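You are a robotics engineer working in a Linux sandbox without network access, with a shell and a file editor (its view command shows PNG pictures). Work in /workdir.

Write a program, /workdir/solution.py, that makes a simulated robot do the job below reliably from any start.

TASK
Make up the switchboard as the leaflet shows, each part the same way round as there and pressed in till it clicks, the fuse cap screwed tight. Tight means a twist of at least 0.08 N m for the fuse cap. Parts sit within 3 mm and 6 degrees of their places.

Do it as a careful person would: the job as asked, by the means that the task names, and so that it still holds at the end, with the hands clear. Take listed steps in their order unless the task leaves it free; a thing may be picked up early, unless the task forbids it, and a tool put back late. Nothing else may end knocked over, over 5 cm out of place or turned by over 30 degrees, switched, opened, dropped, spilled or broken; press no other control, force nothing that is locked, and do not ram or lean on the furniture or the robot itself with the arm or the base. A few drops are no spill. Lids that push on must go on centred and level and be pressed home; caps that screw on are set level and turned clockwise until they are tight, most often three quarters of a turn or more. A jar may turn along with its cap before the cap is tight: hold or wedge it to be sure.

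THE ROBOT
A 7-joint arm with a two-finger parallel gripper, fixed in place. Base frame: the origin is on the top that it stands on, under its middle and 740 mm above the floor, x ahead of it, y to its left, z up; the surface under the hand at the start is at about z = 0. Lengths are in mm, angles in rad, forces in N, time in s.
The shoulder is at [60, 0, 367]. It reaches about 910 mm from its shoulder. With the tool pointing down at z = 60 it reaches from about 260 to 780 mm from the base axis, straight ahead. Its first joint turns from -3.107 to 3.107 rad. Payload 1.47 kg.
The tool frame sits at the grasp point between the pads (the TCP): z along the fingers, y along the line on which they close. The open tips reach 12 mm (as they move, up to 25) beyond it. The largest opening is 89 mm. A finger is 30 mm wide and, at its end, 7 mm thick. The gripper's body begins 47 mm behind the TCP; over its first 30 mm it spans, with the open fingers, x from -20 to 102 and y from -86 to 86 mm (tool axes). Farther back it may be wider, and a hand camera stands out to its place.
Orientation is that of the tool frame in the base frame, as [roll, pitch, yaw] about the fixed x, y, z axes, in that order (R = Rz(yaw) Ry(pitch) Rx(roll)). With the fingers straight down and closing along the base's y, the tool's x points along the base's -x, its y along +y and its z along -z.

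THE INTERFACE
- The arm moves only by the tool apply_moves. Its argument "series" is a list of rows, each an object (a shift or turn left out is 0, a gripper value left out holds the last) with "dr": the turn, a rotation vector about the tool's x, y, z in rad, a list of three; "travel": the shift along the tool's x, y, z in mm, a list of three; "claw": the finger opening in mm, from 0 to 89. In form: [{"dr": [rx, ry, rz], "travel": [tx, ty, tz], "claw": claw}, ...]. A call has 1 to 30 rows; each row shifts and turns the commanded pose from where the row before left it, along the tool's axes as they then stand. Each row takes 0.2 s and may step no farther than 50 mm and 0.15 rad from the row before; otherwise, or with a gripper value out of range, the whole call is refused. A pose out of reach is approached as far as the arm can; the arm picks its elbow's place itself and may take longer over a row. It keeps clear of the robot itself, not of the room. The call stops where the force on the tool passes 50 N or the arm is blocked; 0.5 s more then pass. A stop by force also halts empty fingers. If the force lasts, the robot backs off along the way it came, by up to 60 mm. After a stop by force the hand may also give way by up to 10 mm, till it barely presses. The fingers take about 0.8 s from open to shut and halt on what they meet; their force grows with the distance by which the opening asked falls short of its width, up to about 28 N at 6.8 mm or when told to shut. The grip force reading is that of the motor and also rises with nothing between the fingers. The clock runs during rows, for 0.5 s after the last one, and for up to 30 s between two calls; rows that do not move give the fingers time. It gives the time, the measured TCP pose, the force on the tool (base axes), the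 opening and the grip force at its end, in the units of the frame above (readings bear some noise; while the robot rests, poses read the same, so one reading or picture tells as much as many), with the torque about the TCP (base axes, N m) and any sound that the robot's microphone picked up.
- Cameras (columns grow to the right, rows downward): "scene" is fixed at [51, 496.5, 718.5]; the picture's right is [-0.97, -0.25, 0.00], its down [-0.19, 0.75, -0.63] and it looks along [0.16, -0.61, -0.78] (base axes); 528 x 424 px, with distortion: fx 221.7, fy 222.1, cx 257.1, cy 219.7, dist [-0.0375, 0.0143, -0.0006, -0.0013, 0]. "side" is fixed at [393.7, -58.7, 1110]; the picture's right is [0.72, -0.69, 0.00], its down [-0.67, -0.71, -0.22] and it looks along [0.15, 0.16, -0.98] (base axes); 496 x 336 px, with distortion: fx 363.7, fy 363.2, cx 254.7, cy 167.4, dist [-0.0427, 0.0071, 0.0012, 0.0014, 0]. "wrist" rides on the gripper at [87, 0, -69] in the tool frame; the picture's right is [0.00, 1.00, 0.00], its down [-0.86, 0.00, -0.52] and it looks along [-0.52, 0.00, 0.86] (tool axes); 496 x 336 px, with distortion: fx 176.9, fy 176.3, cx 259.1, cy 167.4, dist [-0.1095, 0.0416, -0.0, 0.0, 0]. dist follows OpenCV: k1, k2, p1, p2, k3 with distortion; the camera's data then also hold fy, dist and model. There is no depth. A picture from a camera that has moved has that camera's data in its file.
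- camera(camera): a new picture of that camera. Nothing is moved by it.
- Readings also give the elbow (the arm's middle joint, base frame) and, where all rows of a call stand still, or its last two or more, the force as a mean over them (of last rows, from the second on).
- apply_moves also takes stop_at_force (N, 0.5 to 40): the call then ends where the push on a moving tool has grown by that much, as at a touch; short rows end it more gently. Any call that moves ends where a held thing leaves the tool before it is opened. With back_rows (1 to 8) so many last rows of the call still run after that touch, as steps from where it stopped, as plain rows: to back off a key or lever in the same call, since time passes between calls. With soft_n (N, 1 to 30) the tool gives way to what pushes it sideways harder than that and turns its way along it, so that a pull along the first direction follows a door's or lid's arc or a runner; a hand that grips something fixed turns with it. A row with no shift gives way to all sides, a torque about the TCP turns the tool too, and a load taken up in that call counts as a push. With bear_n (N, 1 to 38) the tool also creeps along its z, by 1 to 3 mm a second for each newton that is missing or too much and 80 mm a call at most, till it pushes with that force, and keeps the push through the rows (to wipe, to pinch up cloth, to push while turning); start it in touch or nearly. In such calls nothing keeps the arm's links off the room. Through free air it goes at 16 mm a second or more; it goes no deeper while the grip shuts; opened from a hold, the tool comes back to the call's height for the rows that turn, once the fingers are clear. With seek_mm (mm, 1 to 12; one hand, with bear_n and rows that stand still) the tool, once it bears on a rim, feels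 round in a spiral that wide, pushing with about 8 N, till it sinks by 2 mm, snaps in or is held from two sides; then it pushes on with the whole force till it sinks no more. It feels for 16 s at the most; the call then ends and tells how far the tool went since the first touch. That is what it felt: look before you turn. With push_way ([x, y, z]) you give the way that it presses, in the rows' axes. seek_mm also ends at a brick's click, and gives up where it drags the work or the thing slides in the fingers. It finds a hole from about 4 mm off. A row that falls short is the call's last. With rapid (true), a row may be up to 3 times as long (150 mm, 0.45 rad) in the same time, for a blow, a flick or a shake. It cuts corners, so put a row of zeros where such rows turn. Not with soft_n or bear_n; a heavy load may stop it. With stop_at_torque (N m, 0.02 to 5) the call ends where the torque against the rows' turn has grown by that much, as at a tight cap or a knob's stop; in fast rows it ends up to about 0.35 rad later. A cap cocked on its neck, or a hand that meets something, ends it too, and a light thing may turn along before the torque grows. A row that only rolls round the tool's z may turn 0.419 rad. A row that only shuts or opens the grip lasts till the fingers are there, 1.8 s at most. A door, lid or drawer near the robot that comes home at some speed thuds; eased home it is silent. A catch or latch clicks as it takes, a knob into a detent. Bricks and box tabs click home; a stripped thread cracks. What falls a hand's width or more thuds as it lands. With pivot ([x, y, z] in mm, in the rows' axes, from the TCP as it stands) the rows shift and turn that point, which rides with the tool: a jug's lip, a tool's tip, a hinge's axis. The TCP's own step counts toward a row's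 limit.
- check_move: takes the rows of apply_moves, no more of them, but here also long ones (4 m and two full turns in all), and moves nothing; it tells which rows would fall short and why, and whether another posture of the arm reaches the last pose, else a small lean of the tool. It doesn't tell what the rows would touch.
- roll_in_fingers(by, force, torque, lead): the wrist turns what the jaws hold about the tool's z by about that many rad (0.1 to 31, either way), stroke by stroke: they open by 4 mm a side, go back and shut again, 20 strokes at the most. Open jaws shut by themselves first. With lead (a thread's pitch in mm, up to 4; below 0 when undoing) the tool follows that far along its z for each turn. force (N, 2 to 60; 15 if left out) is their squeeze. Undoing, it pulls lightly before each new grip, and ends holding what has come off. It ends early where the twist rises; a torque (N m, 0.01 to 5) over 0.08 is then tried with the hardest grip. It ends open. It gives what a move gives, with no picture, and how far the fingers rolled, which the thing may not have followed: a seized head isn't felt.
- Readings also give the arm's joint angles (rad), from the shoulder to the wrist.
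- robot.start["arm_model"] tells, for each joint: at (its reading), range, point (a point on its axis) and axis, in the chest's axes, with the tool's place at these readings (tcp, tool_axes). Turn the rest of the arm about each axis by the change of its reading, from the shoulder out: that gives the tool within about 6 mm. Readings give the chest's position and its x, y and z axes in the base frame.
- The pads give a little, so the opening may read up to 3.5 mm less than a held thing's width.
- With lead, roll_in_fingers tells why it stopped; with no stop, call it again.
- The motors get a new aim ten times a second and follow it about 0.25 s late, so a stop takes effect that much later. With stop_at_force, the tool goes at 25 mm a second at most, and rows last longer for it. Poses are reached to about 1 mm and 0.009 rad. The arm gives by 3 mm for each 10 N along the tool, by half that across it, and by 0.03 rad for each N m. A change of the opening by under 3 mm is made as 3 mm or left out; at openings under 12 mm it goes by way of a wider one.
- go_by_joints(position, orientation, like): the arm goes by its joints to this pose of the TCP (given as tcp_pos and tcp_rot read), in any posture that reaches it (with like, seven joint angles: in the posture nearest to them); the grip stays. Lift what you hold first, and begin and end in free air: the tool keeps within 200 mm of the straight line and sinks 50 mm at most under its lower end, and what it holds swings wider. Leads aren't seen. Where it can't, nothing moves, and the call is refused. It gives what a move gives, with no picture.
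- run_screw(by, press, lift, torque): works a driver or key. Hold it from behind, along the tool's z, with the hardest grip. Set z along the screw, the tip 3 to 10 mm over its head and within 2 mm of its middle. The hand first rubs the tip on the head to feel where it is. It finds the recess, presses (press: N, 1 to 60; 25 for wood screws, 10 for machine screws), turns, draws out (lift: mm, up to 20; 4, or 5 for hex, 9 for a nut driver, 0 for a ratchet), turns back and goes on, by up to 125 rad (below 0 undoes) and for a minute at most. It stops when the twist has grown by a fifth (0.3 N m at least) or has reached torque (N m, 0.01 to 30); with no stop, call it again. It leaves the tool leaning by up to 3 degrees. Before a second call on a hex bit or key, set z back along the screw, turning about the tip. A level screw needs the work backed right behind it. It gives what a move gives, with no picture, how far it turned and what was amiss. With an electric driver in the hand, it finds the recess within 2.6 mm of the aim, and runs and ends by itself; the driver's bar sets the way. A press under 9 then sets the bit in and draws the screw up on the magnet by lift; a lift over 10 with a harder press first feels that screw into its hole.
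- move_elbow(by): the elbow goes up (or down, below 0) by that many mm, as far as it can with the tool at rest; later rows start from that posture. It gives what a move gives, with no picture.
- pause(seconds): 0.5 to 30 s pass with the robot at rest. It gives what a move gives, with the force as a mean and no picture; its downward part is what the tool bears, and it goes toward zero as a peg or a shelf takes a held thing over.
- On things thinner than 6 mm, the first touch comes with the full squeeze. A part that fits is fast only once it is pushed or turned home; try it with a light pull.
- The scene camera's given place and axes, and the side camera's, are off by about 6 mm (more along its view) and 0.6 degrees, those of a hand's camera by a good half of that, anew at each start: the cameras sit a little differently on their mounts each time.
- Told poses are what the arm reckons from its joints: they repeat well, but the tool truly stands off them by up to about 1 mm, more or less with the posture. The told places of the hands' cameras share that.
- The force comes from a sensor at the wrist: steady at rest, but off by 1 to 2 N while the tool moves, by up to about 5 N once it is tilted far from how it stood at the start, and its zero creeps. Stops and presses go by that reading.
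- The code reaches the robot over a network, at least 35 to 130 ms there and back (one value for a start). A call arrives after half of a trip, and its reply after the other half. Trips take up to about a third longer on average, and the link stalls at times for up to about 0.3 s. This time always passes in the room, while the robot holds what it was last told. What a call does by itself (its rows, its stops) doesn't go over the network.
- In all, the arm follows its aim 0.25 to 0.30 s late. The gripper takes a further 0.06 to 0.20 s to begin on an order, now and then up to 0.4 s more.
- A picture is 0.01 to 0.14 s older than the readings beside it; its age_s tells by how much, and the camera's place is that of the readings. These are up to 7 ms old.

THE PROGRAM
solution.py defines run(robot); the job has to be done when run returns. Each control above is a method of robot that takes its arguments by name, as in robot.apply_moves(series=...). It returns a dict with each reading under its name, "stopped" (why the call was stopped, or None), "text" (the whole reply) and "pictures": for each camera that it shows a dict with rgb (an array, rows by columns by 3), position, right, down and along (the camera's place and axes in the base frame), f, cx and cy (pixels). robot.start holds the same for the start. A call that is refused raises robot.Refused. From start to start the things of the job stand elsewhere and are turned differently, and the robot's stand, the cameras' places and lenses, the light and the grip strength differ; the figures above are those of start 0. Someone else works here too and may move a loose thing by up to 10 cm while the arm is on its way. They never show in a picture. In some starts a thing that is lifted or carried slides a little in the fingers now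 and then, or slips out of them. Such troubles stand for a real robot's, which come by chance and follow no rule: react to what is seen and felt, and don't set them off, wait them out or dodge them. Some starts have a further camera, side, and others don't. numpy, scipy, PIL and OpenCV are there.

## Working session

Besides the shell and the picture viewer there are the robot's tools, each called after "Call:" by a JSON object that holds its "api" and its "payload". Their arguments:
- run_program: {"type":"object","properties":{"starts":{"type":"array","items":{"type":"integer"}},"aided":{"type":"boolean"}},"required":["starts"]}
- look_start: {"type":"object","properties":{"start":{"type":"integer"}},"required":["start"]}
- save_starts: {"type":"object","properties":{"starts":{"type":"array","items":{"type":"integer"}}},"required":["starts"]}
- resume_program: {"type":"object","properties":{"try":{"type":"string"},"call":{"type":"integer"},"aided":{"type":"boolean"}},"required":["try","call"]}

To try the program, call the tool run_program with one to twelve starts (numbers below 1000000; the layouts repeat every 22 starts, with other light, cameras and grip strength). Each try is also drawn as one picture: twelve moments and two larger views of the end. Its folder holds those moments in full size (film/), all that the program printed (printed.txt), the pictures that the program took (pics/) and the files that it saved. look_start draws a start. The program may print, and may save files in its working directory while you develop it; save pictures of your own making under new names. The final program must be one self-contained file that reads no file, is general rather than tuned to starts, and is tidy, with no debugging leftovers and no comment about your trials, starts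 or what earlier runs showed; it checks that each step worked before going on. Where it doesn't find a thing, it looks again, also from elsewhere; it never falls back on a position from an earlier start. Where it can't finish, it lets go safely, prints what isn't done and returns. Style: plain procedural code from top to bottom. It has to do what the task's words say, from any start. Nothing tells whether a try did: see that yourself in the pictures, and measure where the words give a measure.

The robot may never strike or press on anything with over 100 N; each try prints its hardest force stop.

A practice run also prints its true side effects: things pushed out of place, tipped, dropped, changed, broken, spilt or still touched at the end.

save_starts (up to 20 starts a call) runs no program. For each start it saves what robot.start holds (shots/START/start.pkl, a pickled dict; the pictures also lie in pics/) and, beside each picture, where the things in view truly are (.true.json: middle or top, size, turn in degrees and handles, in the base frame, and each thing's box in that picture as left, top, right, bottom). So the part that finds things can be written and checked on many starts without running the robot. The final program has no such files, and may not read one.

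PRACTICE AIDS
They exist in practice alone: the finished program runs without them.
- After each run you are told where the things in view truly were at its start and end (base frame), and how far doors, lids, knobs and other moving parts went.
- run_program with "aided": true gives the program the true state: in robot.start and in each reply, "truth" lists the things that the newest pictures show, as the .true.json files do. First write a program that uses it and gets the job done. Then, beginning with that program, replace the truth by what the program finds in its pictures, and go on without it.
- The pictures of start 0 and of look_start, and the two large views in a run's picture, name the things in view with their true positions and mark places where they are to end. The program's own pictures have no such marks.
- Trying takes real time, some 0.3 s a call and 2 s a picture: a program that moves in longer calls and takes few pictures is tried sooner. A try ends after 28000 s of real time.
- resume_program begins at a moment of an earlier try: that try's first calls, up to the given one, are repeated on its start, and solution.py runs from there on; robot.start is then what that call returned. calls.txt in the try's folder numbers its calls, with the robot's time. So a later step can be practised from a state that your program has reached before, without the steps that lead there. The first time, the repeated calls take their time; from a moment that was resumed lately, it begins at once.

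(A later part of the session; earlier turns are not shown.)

```bash
cd /workdir; python3 - <<'E'
import json,glob,pickle,numpy as np
for i in range(40):
    d={}
    for f in glob.glob(f'/workdir/shots/{i}/pics/*.true.json'):
        for t in json.load(open(f))['things']:
            d[(t['name'],tuple(t['centre']))]=t
    s=pickle.load(open(f'shots/{i}/start.pkl','rb'))
    g=[t for t in d.values() if t['name']=='grey grid'][0]
    p=[t for t in d.values() if t['name']=='gold face plate']
    far=max(np.hypot(*t['centre'][:2]) for t in d.values()); near=min(np.hypot(*t['centre'][:2]) for t in d.values())
    print(i,list(s['pictures']),s['tcp_pos'],'grid',g['centre'],g['yaw'],'plate',p and (p[0]['centre'],p[0]['yaw']),'r %.0f %.0f'%(near,far),[ (t['name'],t['tilt']) for t in d.values() if t['tilt']], [t['name'] for t in d.values() if t['name'] in ('cartridge fuse',) or 'cap' in t['name'] or 'knob' in t['name'] or 'box' in t['name']])
E
```

```text
0 ['scene', 'wrist', 'side'] [461.0, 42.4, 325.9] grid [235.0, 341.0, 26.0] 0.0 plate ([745.0, 341.0, 28.0], 0.0) r 275 885 [] []
1 ['scene', 'wrist', 'side'] [459.5, -57.2, 314.8] grid [407.0, 146.0, 26.0] -45.0 plate ([768.0, -215.0, 28.0], -45.0) r 272 841 [('charger module', 18)] []
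2 ['scene', 'wrist', 'side'] [462.0, -24.0, 303.1] grid [407.0, 146.0, 26.0] -45.0 plate ([768.0, -215.0, 28.0], -45.0) r 282 854 [] []
3 ['scene', 'wrist', 'side'] [374.0, -230.1, 262.7] grid [391.0, -85.0, 26.0] -90.0 plate ([391.0, -595.0, 28.0], -90.0) r 212 781 [('power switch', 49)] []
4 ['scene', 'wrist', 'side'] [446.7, -120.8, 355.4] grid [407.0, 146.0, 26.0] -45.0 plate ([768.0, -215.0, 28.0], -45.0) r 272 818 [] []
5 ['scene', 'wrist', 'side'] [518.3, 44.6, 334.5] grid [407.0, 146.0, 26.0] -45.0 plate ([768.0, -215.0, 28.0], -45.0) r 293 856 [('light switch', 30), ('fan regulator', 20)] []
6 ['scene', 'wrist', 'side'] [462.6, -8.3, 284.5] grid [407.0, 146.0, 26.0] -45.0 plate ([768.0, -215.0, 28.0], -45.0) r 293 810 [('charger module', 21)] []
7 ['scene', 'wrist', 'side'] [246.2, -363.0, 342.2] grid [407.0, 146.0, 26.0] -45.0 plate ([768.0, -215.0, 28.0], -45.0) r 272 848 [] []
8 ['scene', 'wrist', 'side'] [248.9, 357.8, 361.7] grid [235.0, 341.0, 26.0] 0.0 plate ([745.0, 341.0, 28.0], 0.0) r 275 895 [('socket module', 21)] []
9 ['scene', 'wrist', 'side'] [367.3, 135.2, 317.6] grid [337.0, 216.0, 26.0] -45.0 plate ([697.0, -144.0, 28.0], -45.0) r 213 792 [('socket module', 22), ('power switch', 23)] []
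10 ['scene', 'wrist', 'side'] [367.0, 136.7, 286.4] grid [337.0, 216.0, 26.0] -45.0 plate ([697.0, -144.0, 28.0], -45.0) r 255 766 [('fan regulator', 24), ('socket module', 19)] []
11 ['scene', 'wrist', 'side'] [205.6, -366.1, 255.8] grid [391.0, -85.0, 26.0] -90.0 plate ([391.0, -595.0, 28.0], -90.0) r 266 803 [('indicator lamp', 83), ('power switch', 85)] []
12 ['scene', 'wrist', 'side'] [459.8, -54.9, 337.1] grid [615.0, -391.0, 26.0] 180.0 plate [] r 205 735 [] ['cartridge fuse']
13 ['scene', 'wrist', 'side'] [317.7, -245.8, 330.2] grid [407.0, 146.0, 26.0] -45.0 plate ([768.0, -215.0, 28.0], -45.0) r 296 810 [('light switch', 85)] []
14 ['scene', 'wrist', 'side'] [385.1, 125.0, 268.4] grid [407.0, 146.0, 26.0] -45.0 plate ([768.0, -215.0, 28.0], -45.0) r 272 830 [] []
15 ['scene', 'wrist', 'side'] [289.2, -410.1, 308.8] grid [407.0, 146.0, 26.0] -45.0 plate ([768.0, -215.0, 28.0], -45.0) r 272 810 [] []
16 ['scene', 'wrist', 'side'] [476.7, 240.1, 317.4] grid [407.0, 146.0, 26.0] -45.0 plate ([768.0, -215.0, 28.0], -45.0) r 272 827 [] []
17 ['scene', 'wrist', 'side'] [457.7, -70.7, 330.0] grid [407.0, 146.0, 26.0] -45.0 plate ([768.0, -215.0, 28.0], -45.0) r 272 851 [] []
18 ['scene', 'wrist', 'side'] [485.5, -168.0, 261.3] grid [372.0, 181.0, 26.0] -45.0 plate ([733.0, -180.0, 28.0], -45.0) r 238 793 [('charger module', 19)] []
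19 ['scene', 'wrist', 'side'] [446.4, -122.5, 344.6] grid [407.0, 146.0, 26.0] -45.0 plate ([768.0, -215.0, 28.0], -45.0) r 272 856 [] []
20 ['scene', 'wrist', 'side'] [473.2, 16.5, 327.7] grid [337.0, 216.0, 26.0] -45.0 plate ([697.0, -144.0, 28.0], -45.0) r 213 745 [('socket module', 21)] []
21 ['scene', 'wrist', 'side'] [457.9, 68.0, 264.1] grid [235.0, 391.0, 26.0] 0.0 plate [] r 309 857 [] ['cartridge fuse']
22 ['scene', 'wrist', 'side'] [458.9, 58.8, 265.4] grid [235.0, 341.0, 26.0] 0.0 plate [] r 275 885 [] ['cartridge fuse']
23 ['scene', 'wrist', 'side'] [312.7, -291.6, 309.0] grid [407.0, 146.0, 26.0] -45.0 plate ([768.0, -215.0, 28.0], -45.0) r 272 841 [('charger module', 18)] []
24 ['scene', 'wrist', 'side'] [315.7, -340.9, 330.5] grid [407.0, 146.0, 26.0] -45.0 plate ([768.0, -215.0, 28.0], -45.0) r 282 854 [] []
25 ['scene', 'wrist', 'side'] [288.3, -293.3, 316.3] grid [391.0, -85.0, 26.0] -90.0 plate ([391.0, -595.0, 28.0], -90.0) r 212 781 [('power switch', 49)] []
26 ['scene', 'wrist', 'side'] [434.5, -262.9, 278.0] grid [407.0, 146.0, 26.0] -45.0 plate ([768.0, -215.0, 28.0], -45.0) r 272 818 [] []
27 ['scene', 'wrist', 'side'] [474.5, 244.9, 268.6] grid [407.0, 146.0, 26.0] -45.0 plate ([768.0, -215.0, 28.0], -45.0) r 293 856 [('light switch', 30), ('fan regulator', 20)] []
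28 ['scene', 'wrist', 'side'] [387.0, -341.7, 341.2] grid [407.0, 146.0, 26.0] -45.0 plate ([768.0, -215.0, 28.0], -45.0) r 293 810 [('charger module', 21)] []
29 ['scene', 'wrist', 'side'] [399.6, -233.4, 338.2] grid [407.0, 146.0, 26.0] -45.0 plate ([768.0, -215.0, 28.0], -45.0) r 272 848 [] []
30 ['scene', 'wrist', 'side'] [448.2, 180.8, 331.1] grid [235.0, 341.0, 26.0] 0.0 plate ([745.0, 341.0, 28.0], 0.0) r 275 895 [('socket module', 21)] []
31 ['scene', 'wrist', 'side'] [461.5, 29.4, 291.0] grid [337.0, 216.0, 26.0] -45.0 plate ([697.0, -144.0, 28.0], -45.0) r 213 792 [('socket module', 22), ('power switch', 23)] []
32 ['scene', 'wrist', 'side'] [395.2, -22.2, 363.3] grid [337.0, 216.0, 26.0] -45.0 plate ([697.0, -144.0, 28.0], -45.0) r 255 766 [('fan regulator', 24), ('socket module', 19)] []
33 ['scene', 'wrist', 'side'] [370.8, -197.8, 317.3] grid [391.0, -85.0, 26.0] -90.0 plate ([391.0, -595.0, 28.0], -90.0) r 266 803 [('indicator lamp', 83), ('power switch', 85)] []
34 ['scene', 'wrist', 'side'] [461.9, -27.7, 290.6] grid [615.0, -391.0, 26.0] 180.0 plate [] r 205 735 [] ['cartridge fuse']
35 ['scene', 'wrist', 'side'] [442.3, -137.5, 352.3] grid [407.0, 146.0, 26.0] -45.0 plate ([768.0, -215.0, 28.0], -45.0) r 296 810 [('light switch', 85)] []
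36 ['scene', 'wrist', 'side'] [280.5, -303.1, 283.3] grid [407.0, 146.0, 26.0] -45.0 plate ([768.0, -215.0, 28.0], -45.0) r 272 830 [] []
37 ['scene', 'wrist', 'side'] [232.6, -376.7, 263.4] grid [407.0, 146.0, 26.0] -45.0 plate ([768.0, -215.0, 28.0], -45.0) r 272 810 [] []
38 ['scene', 'wrist', 'side'] [451.0, 104.7, 331.4] grid [407.0, 146.0, 26.0] -45.0 plate ([768.0, -215.0, 28.0], -45.0) r 272 827 [] []
39 ['scene', 'wrist', 'side'] [335.2, 147.2, 331.9] grid [407.0, 146.0, 26.0] -45.0 plate ([768.0, -215.0, 28.0], -45.0) r 272 851 [] []
```

```bash
cd /workdir; cat > tl.py <<'E'
import json,glob,pickle,numpy as np,cv2
def proj(c,P):
    P=np.asarray(P,float)-np.asarray(c['position'])
    z=P@np.asarray(c['along']); x=P@np.asarray(c['right'])/z; y=P@np.asarray(c['down'])/z
    k1,k2,p1,p2,k3=c['dist']; r2=x*x+y*y
    d=1+k1*r2+k2*r2*r2+k3*r2**3
    u=x*d+2*p1*x*y+p2*(r2+2*x*x); v=y*d+p1*(r2+2*y*y)+2*p2*x*y
    u=np.where(z>1,u*c['f']+c['cx'],-1e4); v=np.where(z>1,v*c['fy']+c['cy'],-1e4)
    return np.stack([u,v],-1)
def truth(i):
    d={}
    for f in glob.glob(f'/workdir/shots/{i}/pics/*.true.json'):
        for t in json.load(open(f))['things']:
            d[(t['name'],tuple(t['centre']))]=t
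    return list(d.values())
def frame(i):
    g=[t for t in truth(i) if t['name']=='grey grid'][0]
    a=np.radians(g['yaw']); R=np.array([[np.cos(a),-np.sin(a),0],[np.sin(a),np.cos(a),0],[0,0,1]])
    o=np.array([*g['centre'][:2],0])-R@np.array([-255,122,0])
    return o,R
def ortho(c,o,R,z,xr,yr,s):
    xs=np.arange(xr[0],xr[1],1/s); ys=np.arange(yr[1],yr[0],-1/s)
    X,Y=np.meshgrid(xs,ys); P=np.stack([X,Y,0*X+z],-1)@R.T+o
    uv=proj(c,P).astype(np.float32)
    return cv2.remap(c['rgb'],uv[...,0],uv[...,1],cv2.INTER_CUBIC)
E
python3 - <<'E'
from tl import *
ims=[]
for i in range(24):
    s=pickle.load(open(f'shots/{i}/start.pkl','rb')); o,R=frame(i)
    row=[ortho(s['pictures'][k],o,R,30,(-480,480),(-300,260),0.7) for k in('side','scene')]
    im=np.hstack(row); cv2.putText(im,str(i),(5,25),0,1,(255,255,0),2); ims.append(im)
for k in range(6):
    cv2.imwrite(f'v/l{k}.png',np.vstack(ims[4*k:4*k+4])[...,::-1])
E
```

```text
(no output)
```

View /workdir/v/l0.png

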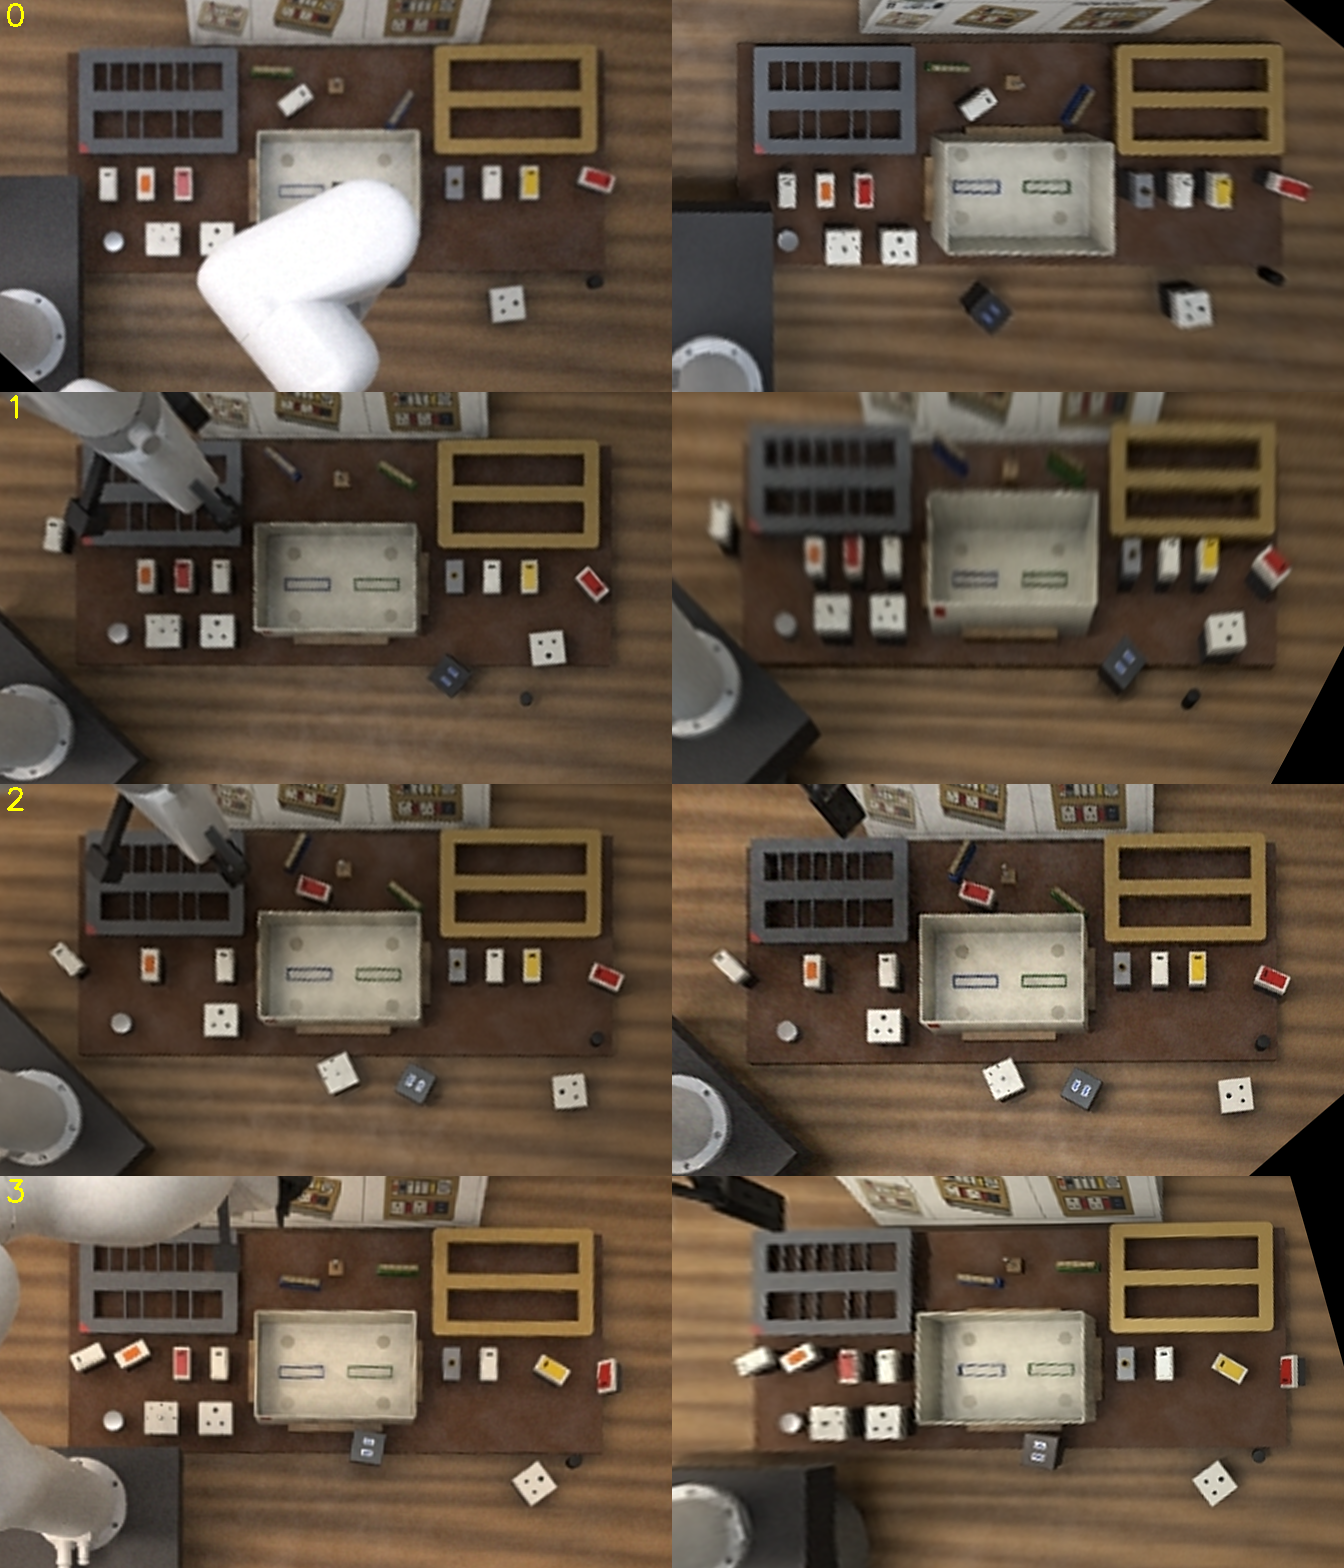

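View /workdir/v/l2.png

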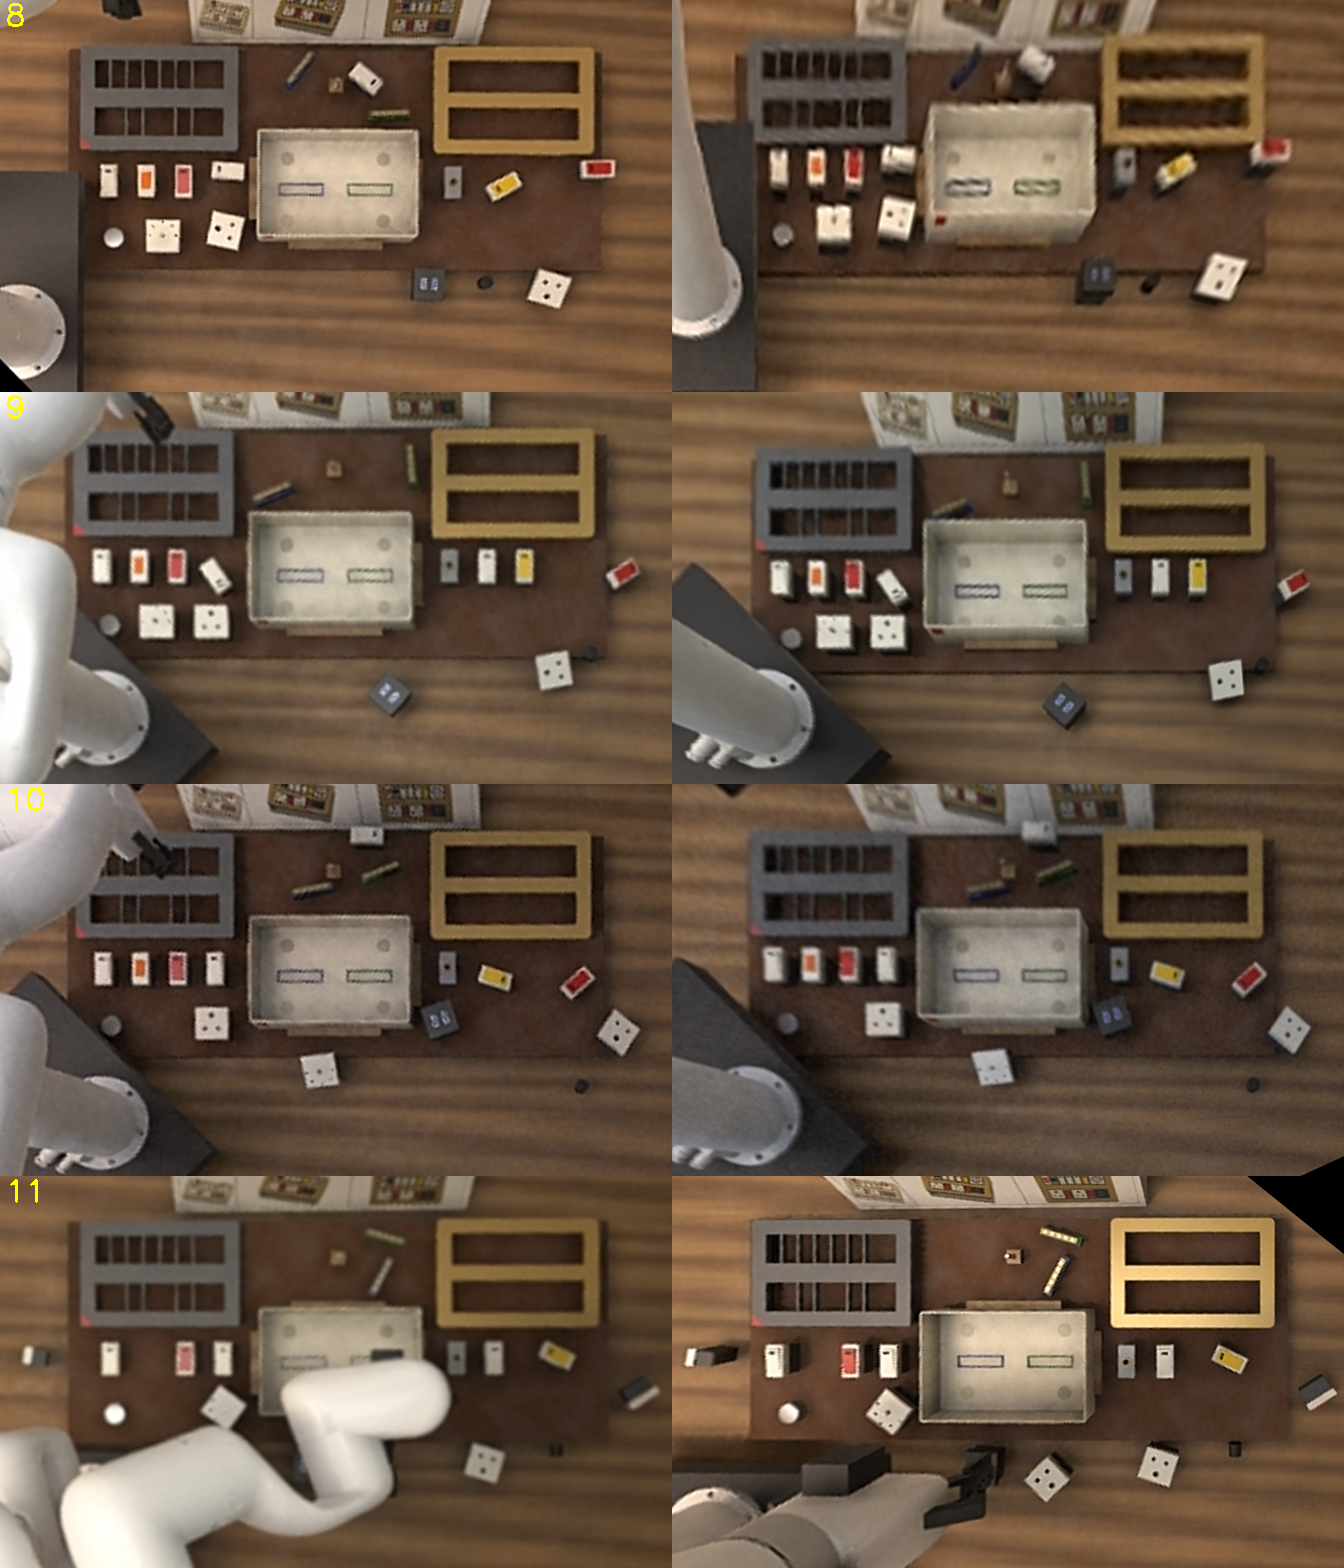

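View /workdir/v/l3.png

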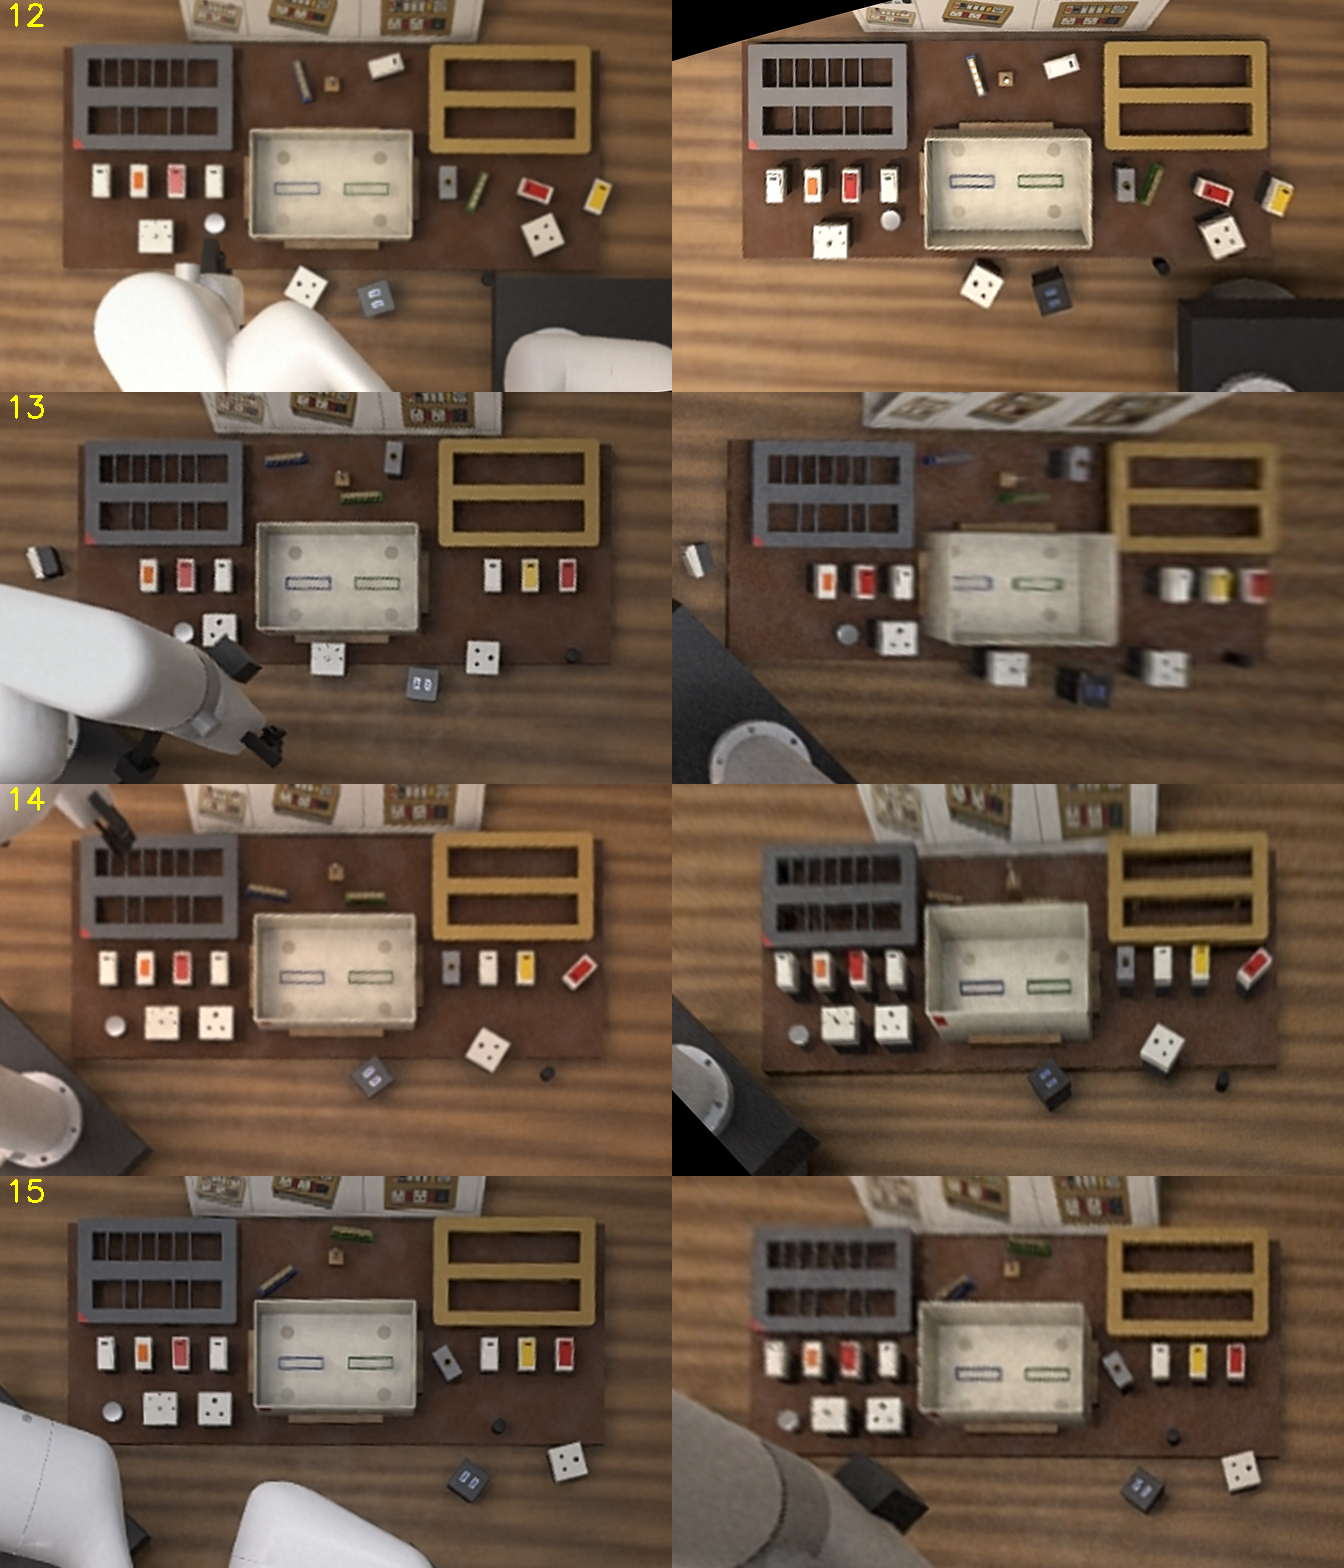

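```bash
cd /workdir; python3 - <<'E'
from tl import *
ims=[]
for i in [4,5,6,7,16,17,18,19,20,21]:
    s=pickle.load(open(f'shots/{i}/start.pkl','rb')); o,R=frame(i)
    im=ortho(s['pictures']['side'],o,R,30,(-480,480),(-270,220),0.7)
    cv2.putText(im,str(i),(5,25),0,1,(255,255,0),2); ims.append(im)
cv2.imwrite(f'v/l.png',np.vstack([np.hstack(ims[2*k:2*k+2]) for k in range(5)])[...,::-1])
for i in range(22):
    o,R=frame(i); print(i,o.round(),'base in kit frame',(R.T@-o).round())
E
```

```text
0 [490. 219.   0.] base in kit frame [-490. -219.    0.]
1 [ 501. -121.    0.] base in kit frame [-440. -269.    0.]
2 [ 501. -121.    0.] base in kit frame [-440. -269.    0.]
3 [ 269. -340.    0.] base in kit frame [-340. -269.    0.]
4 [ 501. -121.    0.] base in kit frame [-440. -269.    0.]
5 [ 501. -121.    0.] base in kit frame [-440. -269.    0.]
6 [ 501. -121.    0.] base in kit frame [-440. -269.    0.]
7 [ 501. -121.    0.] base in kit frame [-440. -269.    0.]
8 [490. 219.   0.] base in kit frame [-490. -219.    0.]
9 [431. -51.   0.] base in kit frame [-341. -269.    0.]
10 [431. -51.   0.] base in kit frame [-341. -269.    0.]
11 [ 269. -340.    0.] base in kit frame [-340. -269.    0.]
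12 [ 360. -269.    0.] base in kit frame [ 360. -269.    0.]
13 [ 501. -121.    0.] base in kit frame [-440. -269.    0.]
14 [ 501. -121.    0.] base in kit frame [-440. -269.    0.]
15 [ 501. -121.    0.] base in kit frame [-440. -269.    0.]
16 [ 501. -121.    0.] base in kit frame [-440. -269.    0.]
17 [ 501. -121.    0.] base in kit frame [-440. -269.    0.]
18 [466. -86.   0.] base in kit frame [-390. -269.    0.]
19 [ 501. -121.    0.] base in kit frame [-440. -269.    0.]
20 [431. -51.   0.] base in kit frame [-341. -269.    0.]
21 [490. 269.   0.] base in kit frame [-490. -269.    0.]
```

View /workdir/v/l.png

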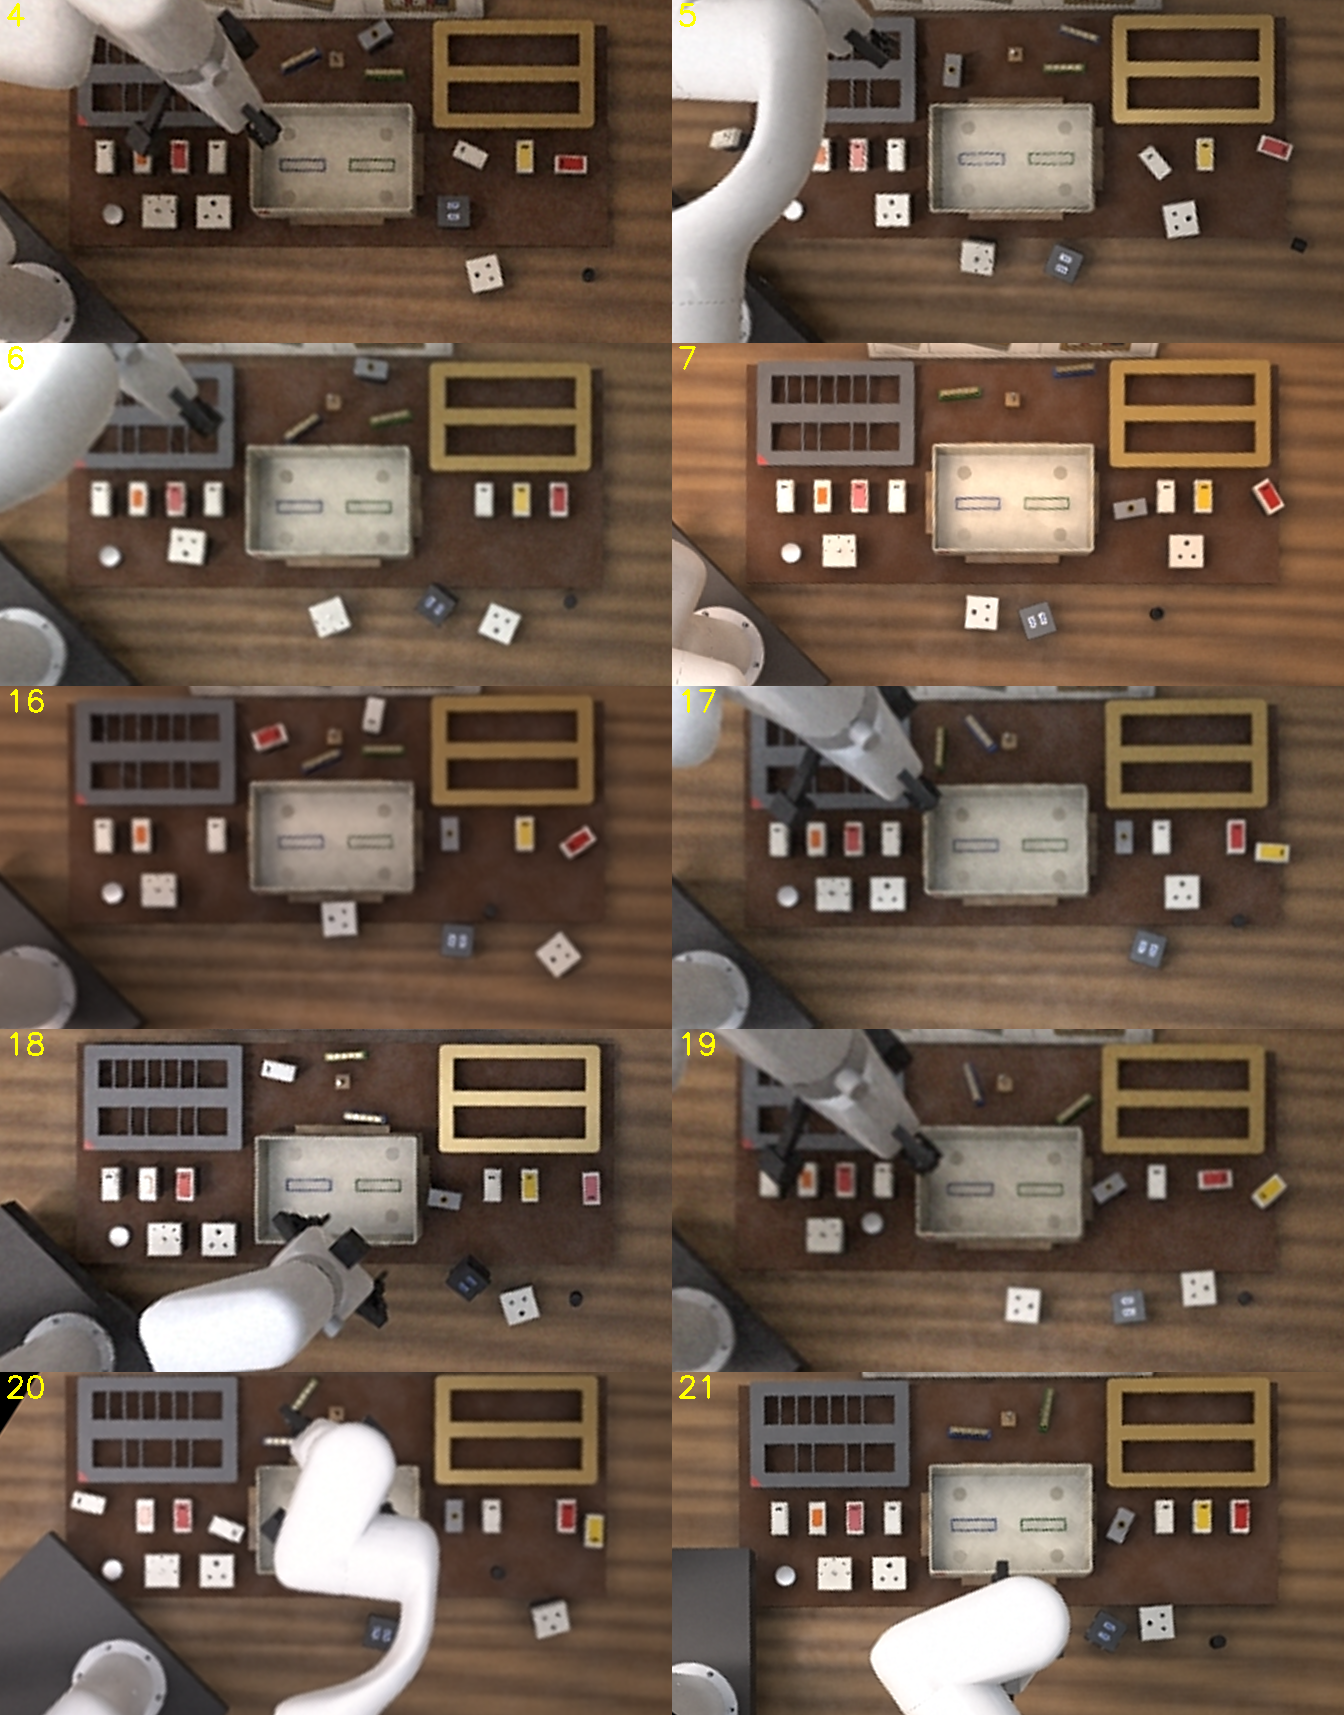

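```bash
cd /workdir; cat > base.py <<'E'
import numpy as np, cv2, pickle, time
from scipy.spatial.transform import Rotation as Rot
def rz(a):
    return Rot.from_rotvec([0,0,a]).as_matrix()
def pose(r):
    return np.array(r['tcp_pos'],float), Rot.from_euler('xyz',r['tcp_rot']).as_matrix()
def down(yaw):
    return rz(yaw)@np.diag([1.,-1,-1])
def rows_to(p,R,p1,R1,step=45,turn=0.14,claw=None):
    rv=Rot.from_matrix(R.T@R1).as_rotvec()
    n=int(max(1,np.ceil(np.linalg.norm(p1-p)/step),np.ceil(np.linalg.norm(rv)/turn)))
    rows=[];Rk=R;d=Rot.from_rotvec(rv/n).as_matrix()
    for k in range(n):
        row={'dr':list(rv/n),'travel':list(Rk.T@(p1-p)/n)}
        if claw is not None: row['claw']=claw
        rows.append(row);Rk=Rk@d
    return rows
S={}
def go(robot,p1,R1,**kw):
    p,R=pose(S['r'])
    rows=rows_to(p,R,np.array(p1,float),R1,**kw)
    for k in range(0,len(rows),30):
        S['r']=robot.apply_moves(series=rows[k:k+30])
    p,R=pose(S['r'])
    print('go err',(p-p1).round(1),Rot.from_matrix(R1.T@R).as_rotvec().round(3),S['r']['stopped'],S['r']['joint angles'],list(S['r'].get('pictures',{})))
    return S['r']
E
cat base.py > solution.py; cat >> solution.py <<'E'
def run(robot):
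    S['r']=robot.start
    print(robot.start.keys())
    print([t['name'] for t in robot.start['truth']['things']] if isinstance(robot.start['truth'],dict) else robot.start['truth'])
    K=rz(np.radians(-45)); o=np.array([501,-121,0.])
    pics=[]
    def shot():
        t=time.time()
        r=robot.camera(camera='wrist'); print(r['text'],time.time()-t); pics.append((r['pictures']['wrist'],S['r']['tcp_pos'],S['r']['tcp_rot']))
    # camera on the near side, looking to +y of the kit
    R0=K@down(-np.pi/2)
    r=go(robot,o+K@[0,60,250],R0); print(r['text']); shot()
    for tilt,y,z in [(0.35,120,230),(0.35,150,130)]:
      for x in (-140,0,140):
        R=K@Rot.from_rotvec([tilt,0,0]).as_matrix()@down(-np.pi/2)
        go(robot,o+K@[x,y,z],R); shot()
    pickle.dump(pics,open('pics.pkl','wb'))
E
```

```text
(no output)
```

Call:
{"api": "run_program", "payload": {"starts": [14], "aided": true}}

```text
start 14: the program ran to its end; ended at 11 s after 14 calls; force stops 0; side effects: none; picture: runs/004_start14/film.png
truly, at the start (base frame, mm): neutral bar middle [514.0, 32.0, 21.0], turned 124.0 degrees; earth bar middle [609.0, -74.0, 21.0], turned -45.0 degrees; grey grid middle [407.0, 146.0, 26.0], turned -45.0 degrees; indicator lamp middle [310.0, 71.0, 29.0], turned -45.0 degrees; fuse holder middle [618.0, -238.0, 30.0], turned -45.0 degrees; light switch middle [385.0, -4.0, 30.0], turned -45.0 degrees; light switch middle [272.0, 108.0, 30.0], turned -45.0 degrees; light switch middle [655.0, -275.0, 30.0], turned -45.0 degrees; bell push middle [693.0, -313.0, 30.0], turned -45.0 degrees; fan regulator middle [272.0, -1.0, 32.0], turned -45.0 degrees; socket module middle [326.0, -56.0, 28.0], turned -45.0 degrees; socket module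 middle [572.0, -357.0, 28.0], turned 14.0 degrees; charger module middle [430.0, -266.0, 16.0], turned 172.0 degrees; power switch middle [347.0, 33.0, 30.0], turned -45.0 degrees; power switch middle [743.0, -371.0, 30.0], turned 90.0 degrees; gold face plate middle [768.0, -215.0, 28.0], turned -45.0 degrees
truly, at the end (base frame, mm): cartridge fuse middle [604.0, -18.0, 28.0], turned -45.0 degrees; neutral bar middle [514.0, 32.0, 21.0], turned 124.0 degrees; earth bar middle [609.0, -74.0, 21.0], turned -45.0 degrees; grey grid middle [407.0, 146.0, 26.0], turned -45.0 degrees; indicator lamp middle [310.0, 71.0, 29.0], turned -45.0 degrees; fuse holder middle [618.0, -238.0, 30.0], turned -45.0 degrees; light switch middle [385.0, -4.0, 30.0], turned -45.0 degrees; light switch middle [272.0, 108.0, 30.0], turned -45.0 degrees; light switch middle [655.0, -275.0, 30.0], turned -45.0 degrees; bell push middle [693.0, -313.0, 30.0], turned -45.0 degrees; fan regulator middle [272.0, -1.0, 32.0], turned -45.0 degrees; socket module middle [326.0, -56.0, 28.0], turned -45.0 degrees; socket module middle [572.0, -357.0, 28.0], turned 14.0 degrees; charger module middle [430.0, -266.0, 16.0], turned 172.0 degrees; power switch middle [347.0, 33.0, 30.0], turned -45.0 degrees; power switch middle [743.0, -371.0, 30.0], turned 90.0 degrees
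, 'foot_top_z': [12.0, 48.0]}, {'name': 'fan regulator', 'centre': [272.0, -1.0, 32.0], 'size': [46.0, 45.0, 40.0], 'yaw': -45.0, 'tilt': 0, 'foot_top_z': [12.0, 52.0]}, {'name': 'socket module', 'centre': [326.0, -56.0, 28.0], 'size': [46.0, 45.0, 32.0], 'yaw': -45.0, 'tilt': 0, 'foot_top_z': [12.0, 44.0]}, {'name': 'socket module', 'centre': [572.0, -357.0, 28.0], 'size': [46.0, 45.0, 32.0], 'yaw': 14.0, 'tilt': 0, 'foot_top_z': [12.0, 44.0]}, {'name': 'charger module', 'centre': [430.0, -266.0, 16.0], 'size': [46.0, 45.0, 32.0], 'yaw': 172.0, 'tilt': 0, 'foot_top_z': [0.0, 32.0]}, {'name': 'power switch', 'centre': [347.0, 33.0, 30.0], 'size': [23.0, 45.0, 36.0], 'yaw': -45.0, 'tilt': 0, 'foot_top_z': [12.0, 48.0]}, {'name': 'power switch', 'centre': [743.0, -371.0, 30.0], 'size': [23.0, 45.0, 36.0], 'yaw': 90.0, 'tilt': 0, 'foot_top_z': [12.0, 48.0]}, {'name': 'gold face plate', 'centre': [768.0, -215.0, 28.0], 'size': [230.0, 154.0, 8.0], 'yaw': -45.0, 'tilt': 0, 'foot_top_z': [24.0, 32.0]}]
go err [-19.5  23.7   1.1] [-0.006  0.002  0.098] None [1.948, -1.845, -1.054, 2.04, -1.595, 2.149, -3.06] []
time: 2.5
tcp_pos: [523.9, -54.9, 251.1]
tcp_rot: [3.136, -0.002, -2.454]
force: [-0.1, 0.3, 0.0]
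torque: [-0.06, -0.03, 0.0]
opening: 88.8
finger_force: 0.0
joint angles: [1.948, -1.845, -1.054, 2.04, -1.595, 2.149, -3.06]
elbow: [209.0, -252.0, 312.9]
out of reach, approached as far as the arm can: row 6 (row 6: joint 7 at its end (1 is at the shoulder); short by 31.0 mm and 0.105 rad)
joints allow a turn about the tool's z of: [6.109, 0.0]
chest position: [0.2, -0.1, 367.1]
chest axes: [[1.0, 0.0, 0.0], [0.0, 1.0, 0.0], [0.0, 0.0, 1.0]]
taken 0.9598789215087891
go err [-0.7  1.   0.2] [ 0.001  0.001 -0.002] None [1.679, -1.742, -1.312, 2.454, -1.548, 1.524, -2.955] []
taken 0.8190655708312988
go err [-65.6  65.5  -0.3] [ 0.001 -0.002 -0.002] None [1.7, -1.794, -1.297, 2.337, -1.576, 1.571, -3.065] []
taken 0.9274752140045166
go err [-164.1  164.    -0.6] [ 0.001 -0.001 -0.002] None [1.695, -1.772, -1.306, 2.335, -1.566, 1.55, -3.065] []
taken 0.6058623790740967
go err [0.6 0.1 1.1] [0.006 0.005 0.006] None [1.733, -1.639, -1.637, 2.398, -1.745, 1.239, -2.915] []
taken 0.8126988410949707
go err [-54.2  54.    0.5] [0.004 0.001 0.005] None [1.77, -1.375, -1.731, 2.243, -1.545, 0.976, -3.061] []
taken 0.7136023044586182
go err [-145.3  146.6    0.5] [ 0.015 -0.002  0.018] None [1.756, -1.51, -1.679, 2.222, -1.625, 1.096, -3.06] []
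taken 0.8988397121429443
```

```bash
cd /workdir; ls -R runs/004_start14 | head -60; cat runs/004_start14/calls.txt | head -20; python3 - <<'E'
import cv2,glob,numpy as np
f=sorted(glob.glob('/workdir/runs/004_start14/pics/*wrist.png')); print(f)
ims=[cv2.imread(x) for x in f[-7:]]
cv2.imwrite('/workdir/v/a.png',np.vstack([np.hstack(ims[0:3]),np.hstack(ims[3:6])]))
E
```

```text
runs/004_start14:
calls.txt
film
film.png
pics
pics.pkl
printed.txt
solution.py

runs/004_start14/film:
00_0s.png
01_0s.png
02_5s.png
03_5s.png
04_5s.png
05_5s.png
06_10s.png
07_10s.png
08_10s.png
09_10s.png
10_11s.png
11_11s.png

runs/004_start14/pics:
000_scene.json
000_scene.png
000_side.json
000_side.png
000_wrist.json
000_wrist.png
002_wrist.json
002_wrist.png
004_wrist.json
004_wrist.png
007_wrist.json
007_wrist.png
009_wrist.json
009_wrist.png
011_wrist.json
011_wrist.png
013_wrist.json
013_wrist.png
016_wrist.json
016_wrist.png
1 2.5 s apply_moves
2 2.6 s camera
3 4.0 s apply_moves
4 4.2 s camera
5 5.3 s apply_moves
6 5.4 s camera
7 6.4 s apply_moves
8 6.5 s camera
9 7.8 s apply_moves
10 8.0 s camera
11 9.3 s apply_moves
12 9.4 s camera
13 10.3 s apply_moves
14 10.5 s camera
['/workdir/runs/004_start14/pics/000_wrist.png', '/workdir/runs/004_start14/pics/002_wrist.png', '/workdir/runs/004_start14/pics/004_wrist.png', '/workdir/runs/004_start14/pics/007_wrist.png', '/workdir/runs/004_start14/pics/009_wrist.png', '/workdir/runs/004_start14/pics/011_wrist.png', '/workdir/runs/004_start14/pics/013_wrist.png', '/workdir/runs/004_start14/pics/016_wrist.png']
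```

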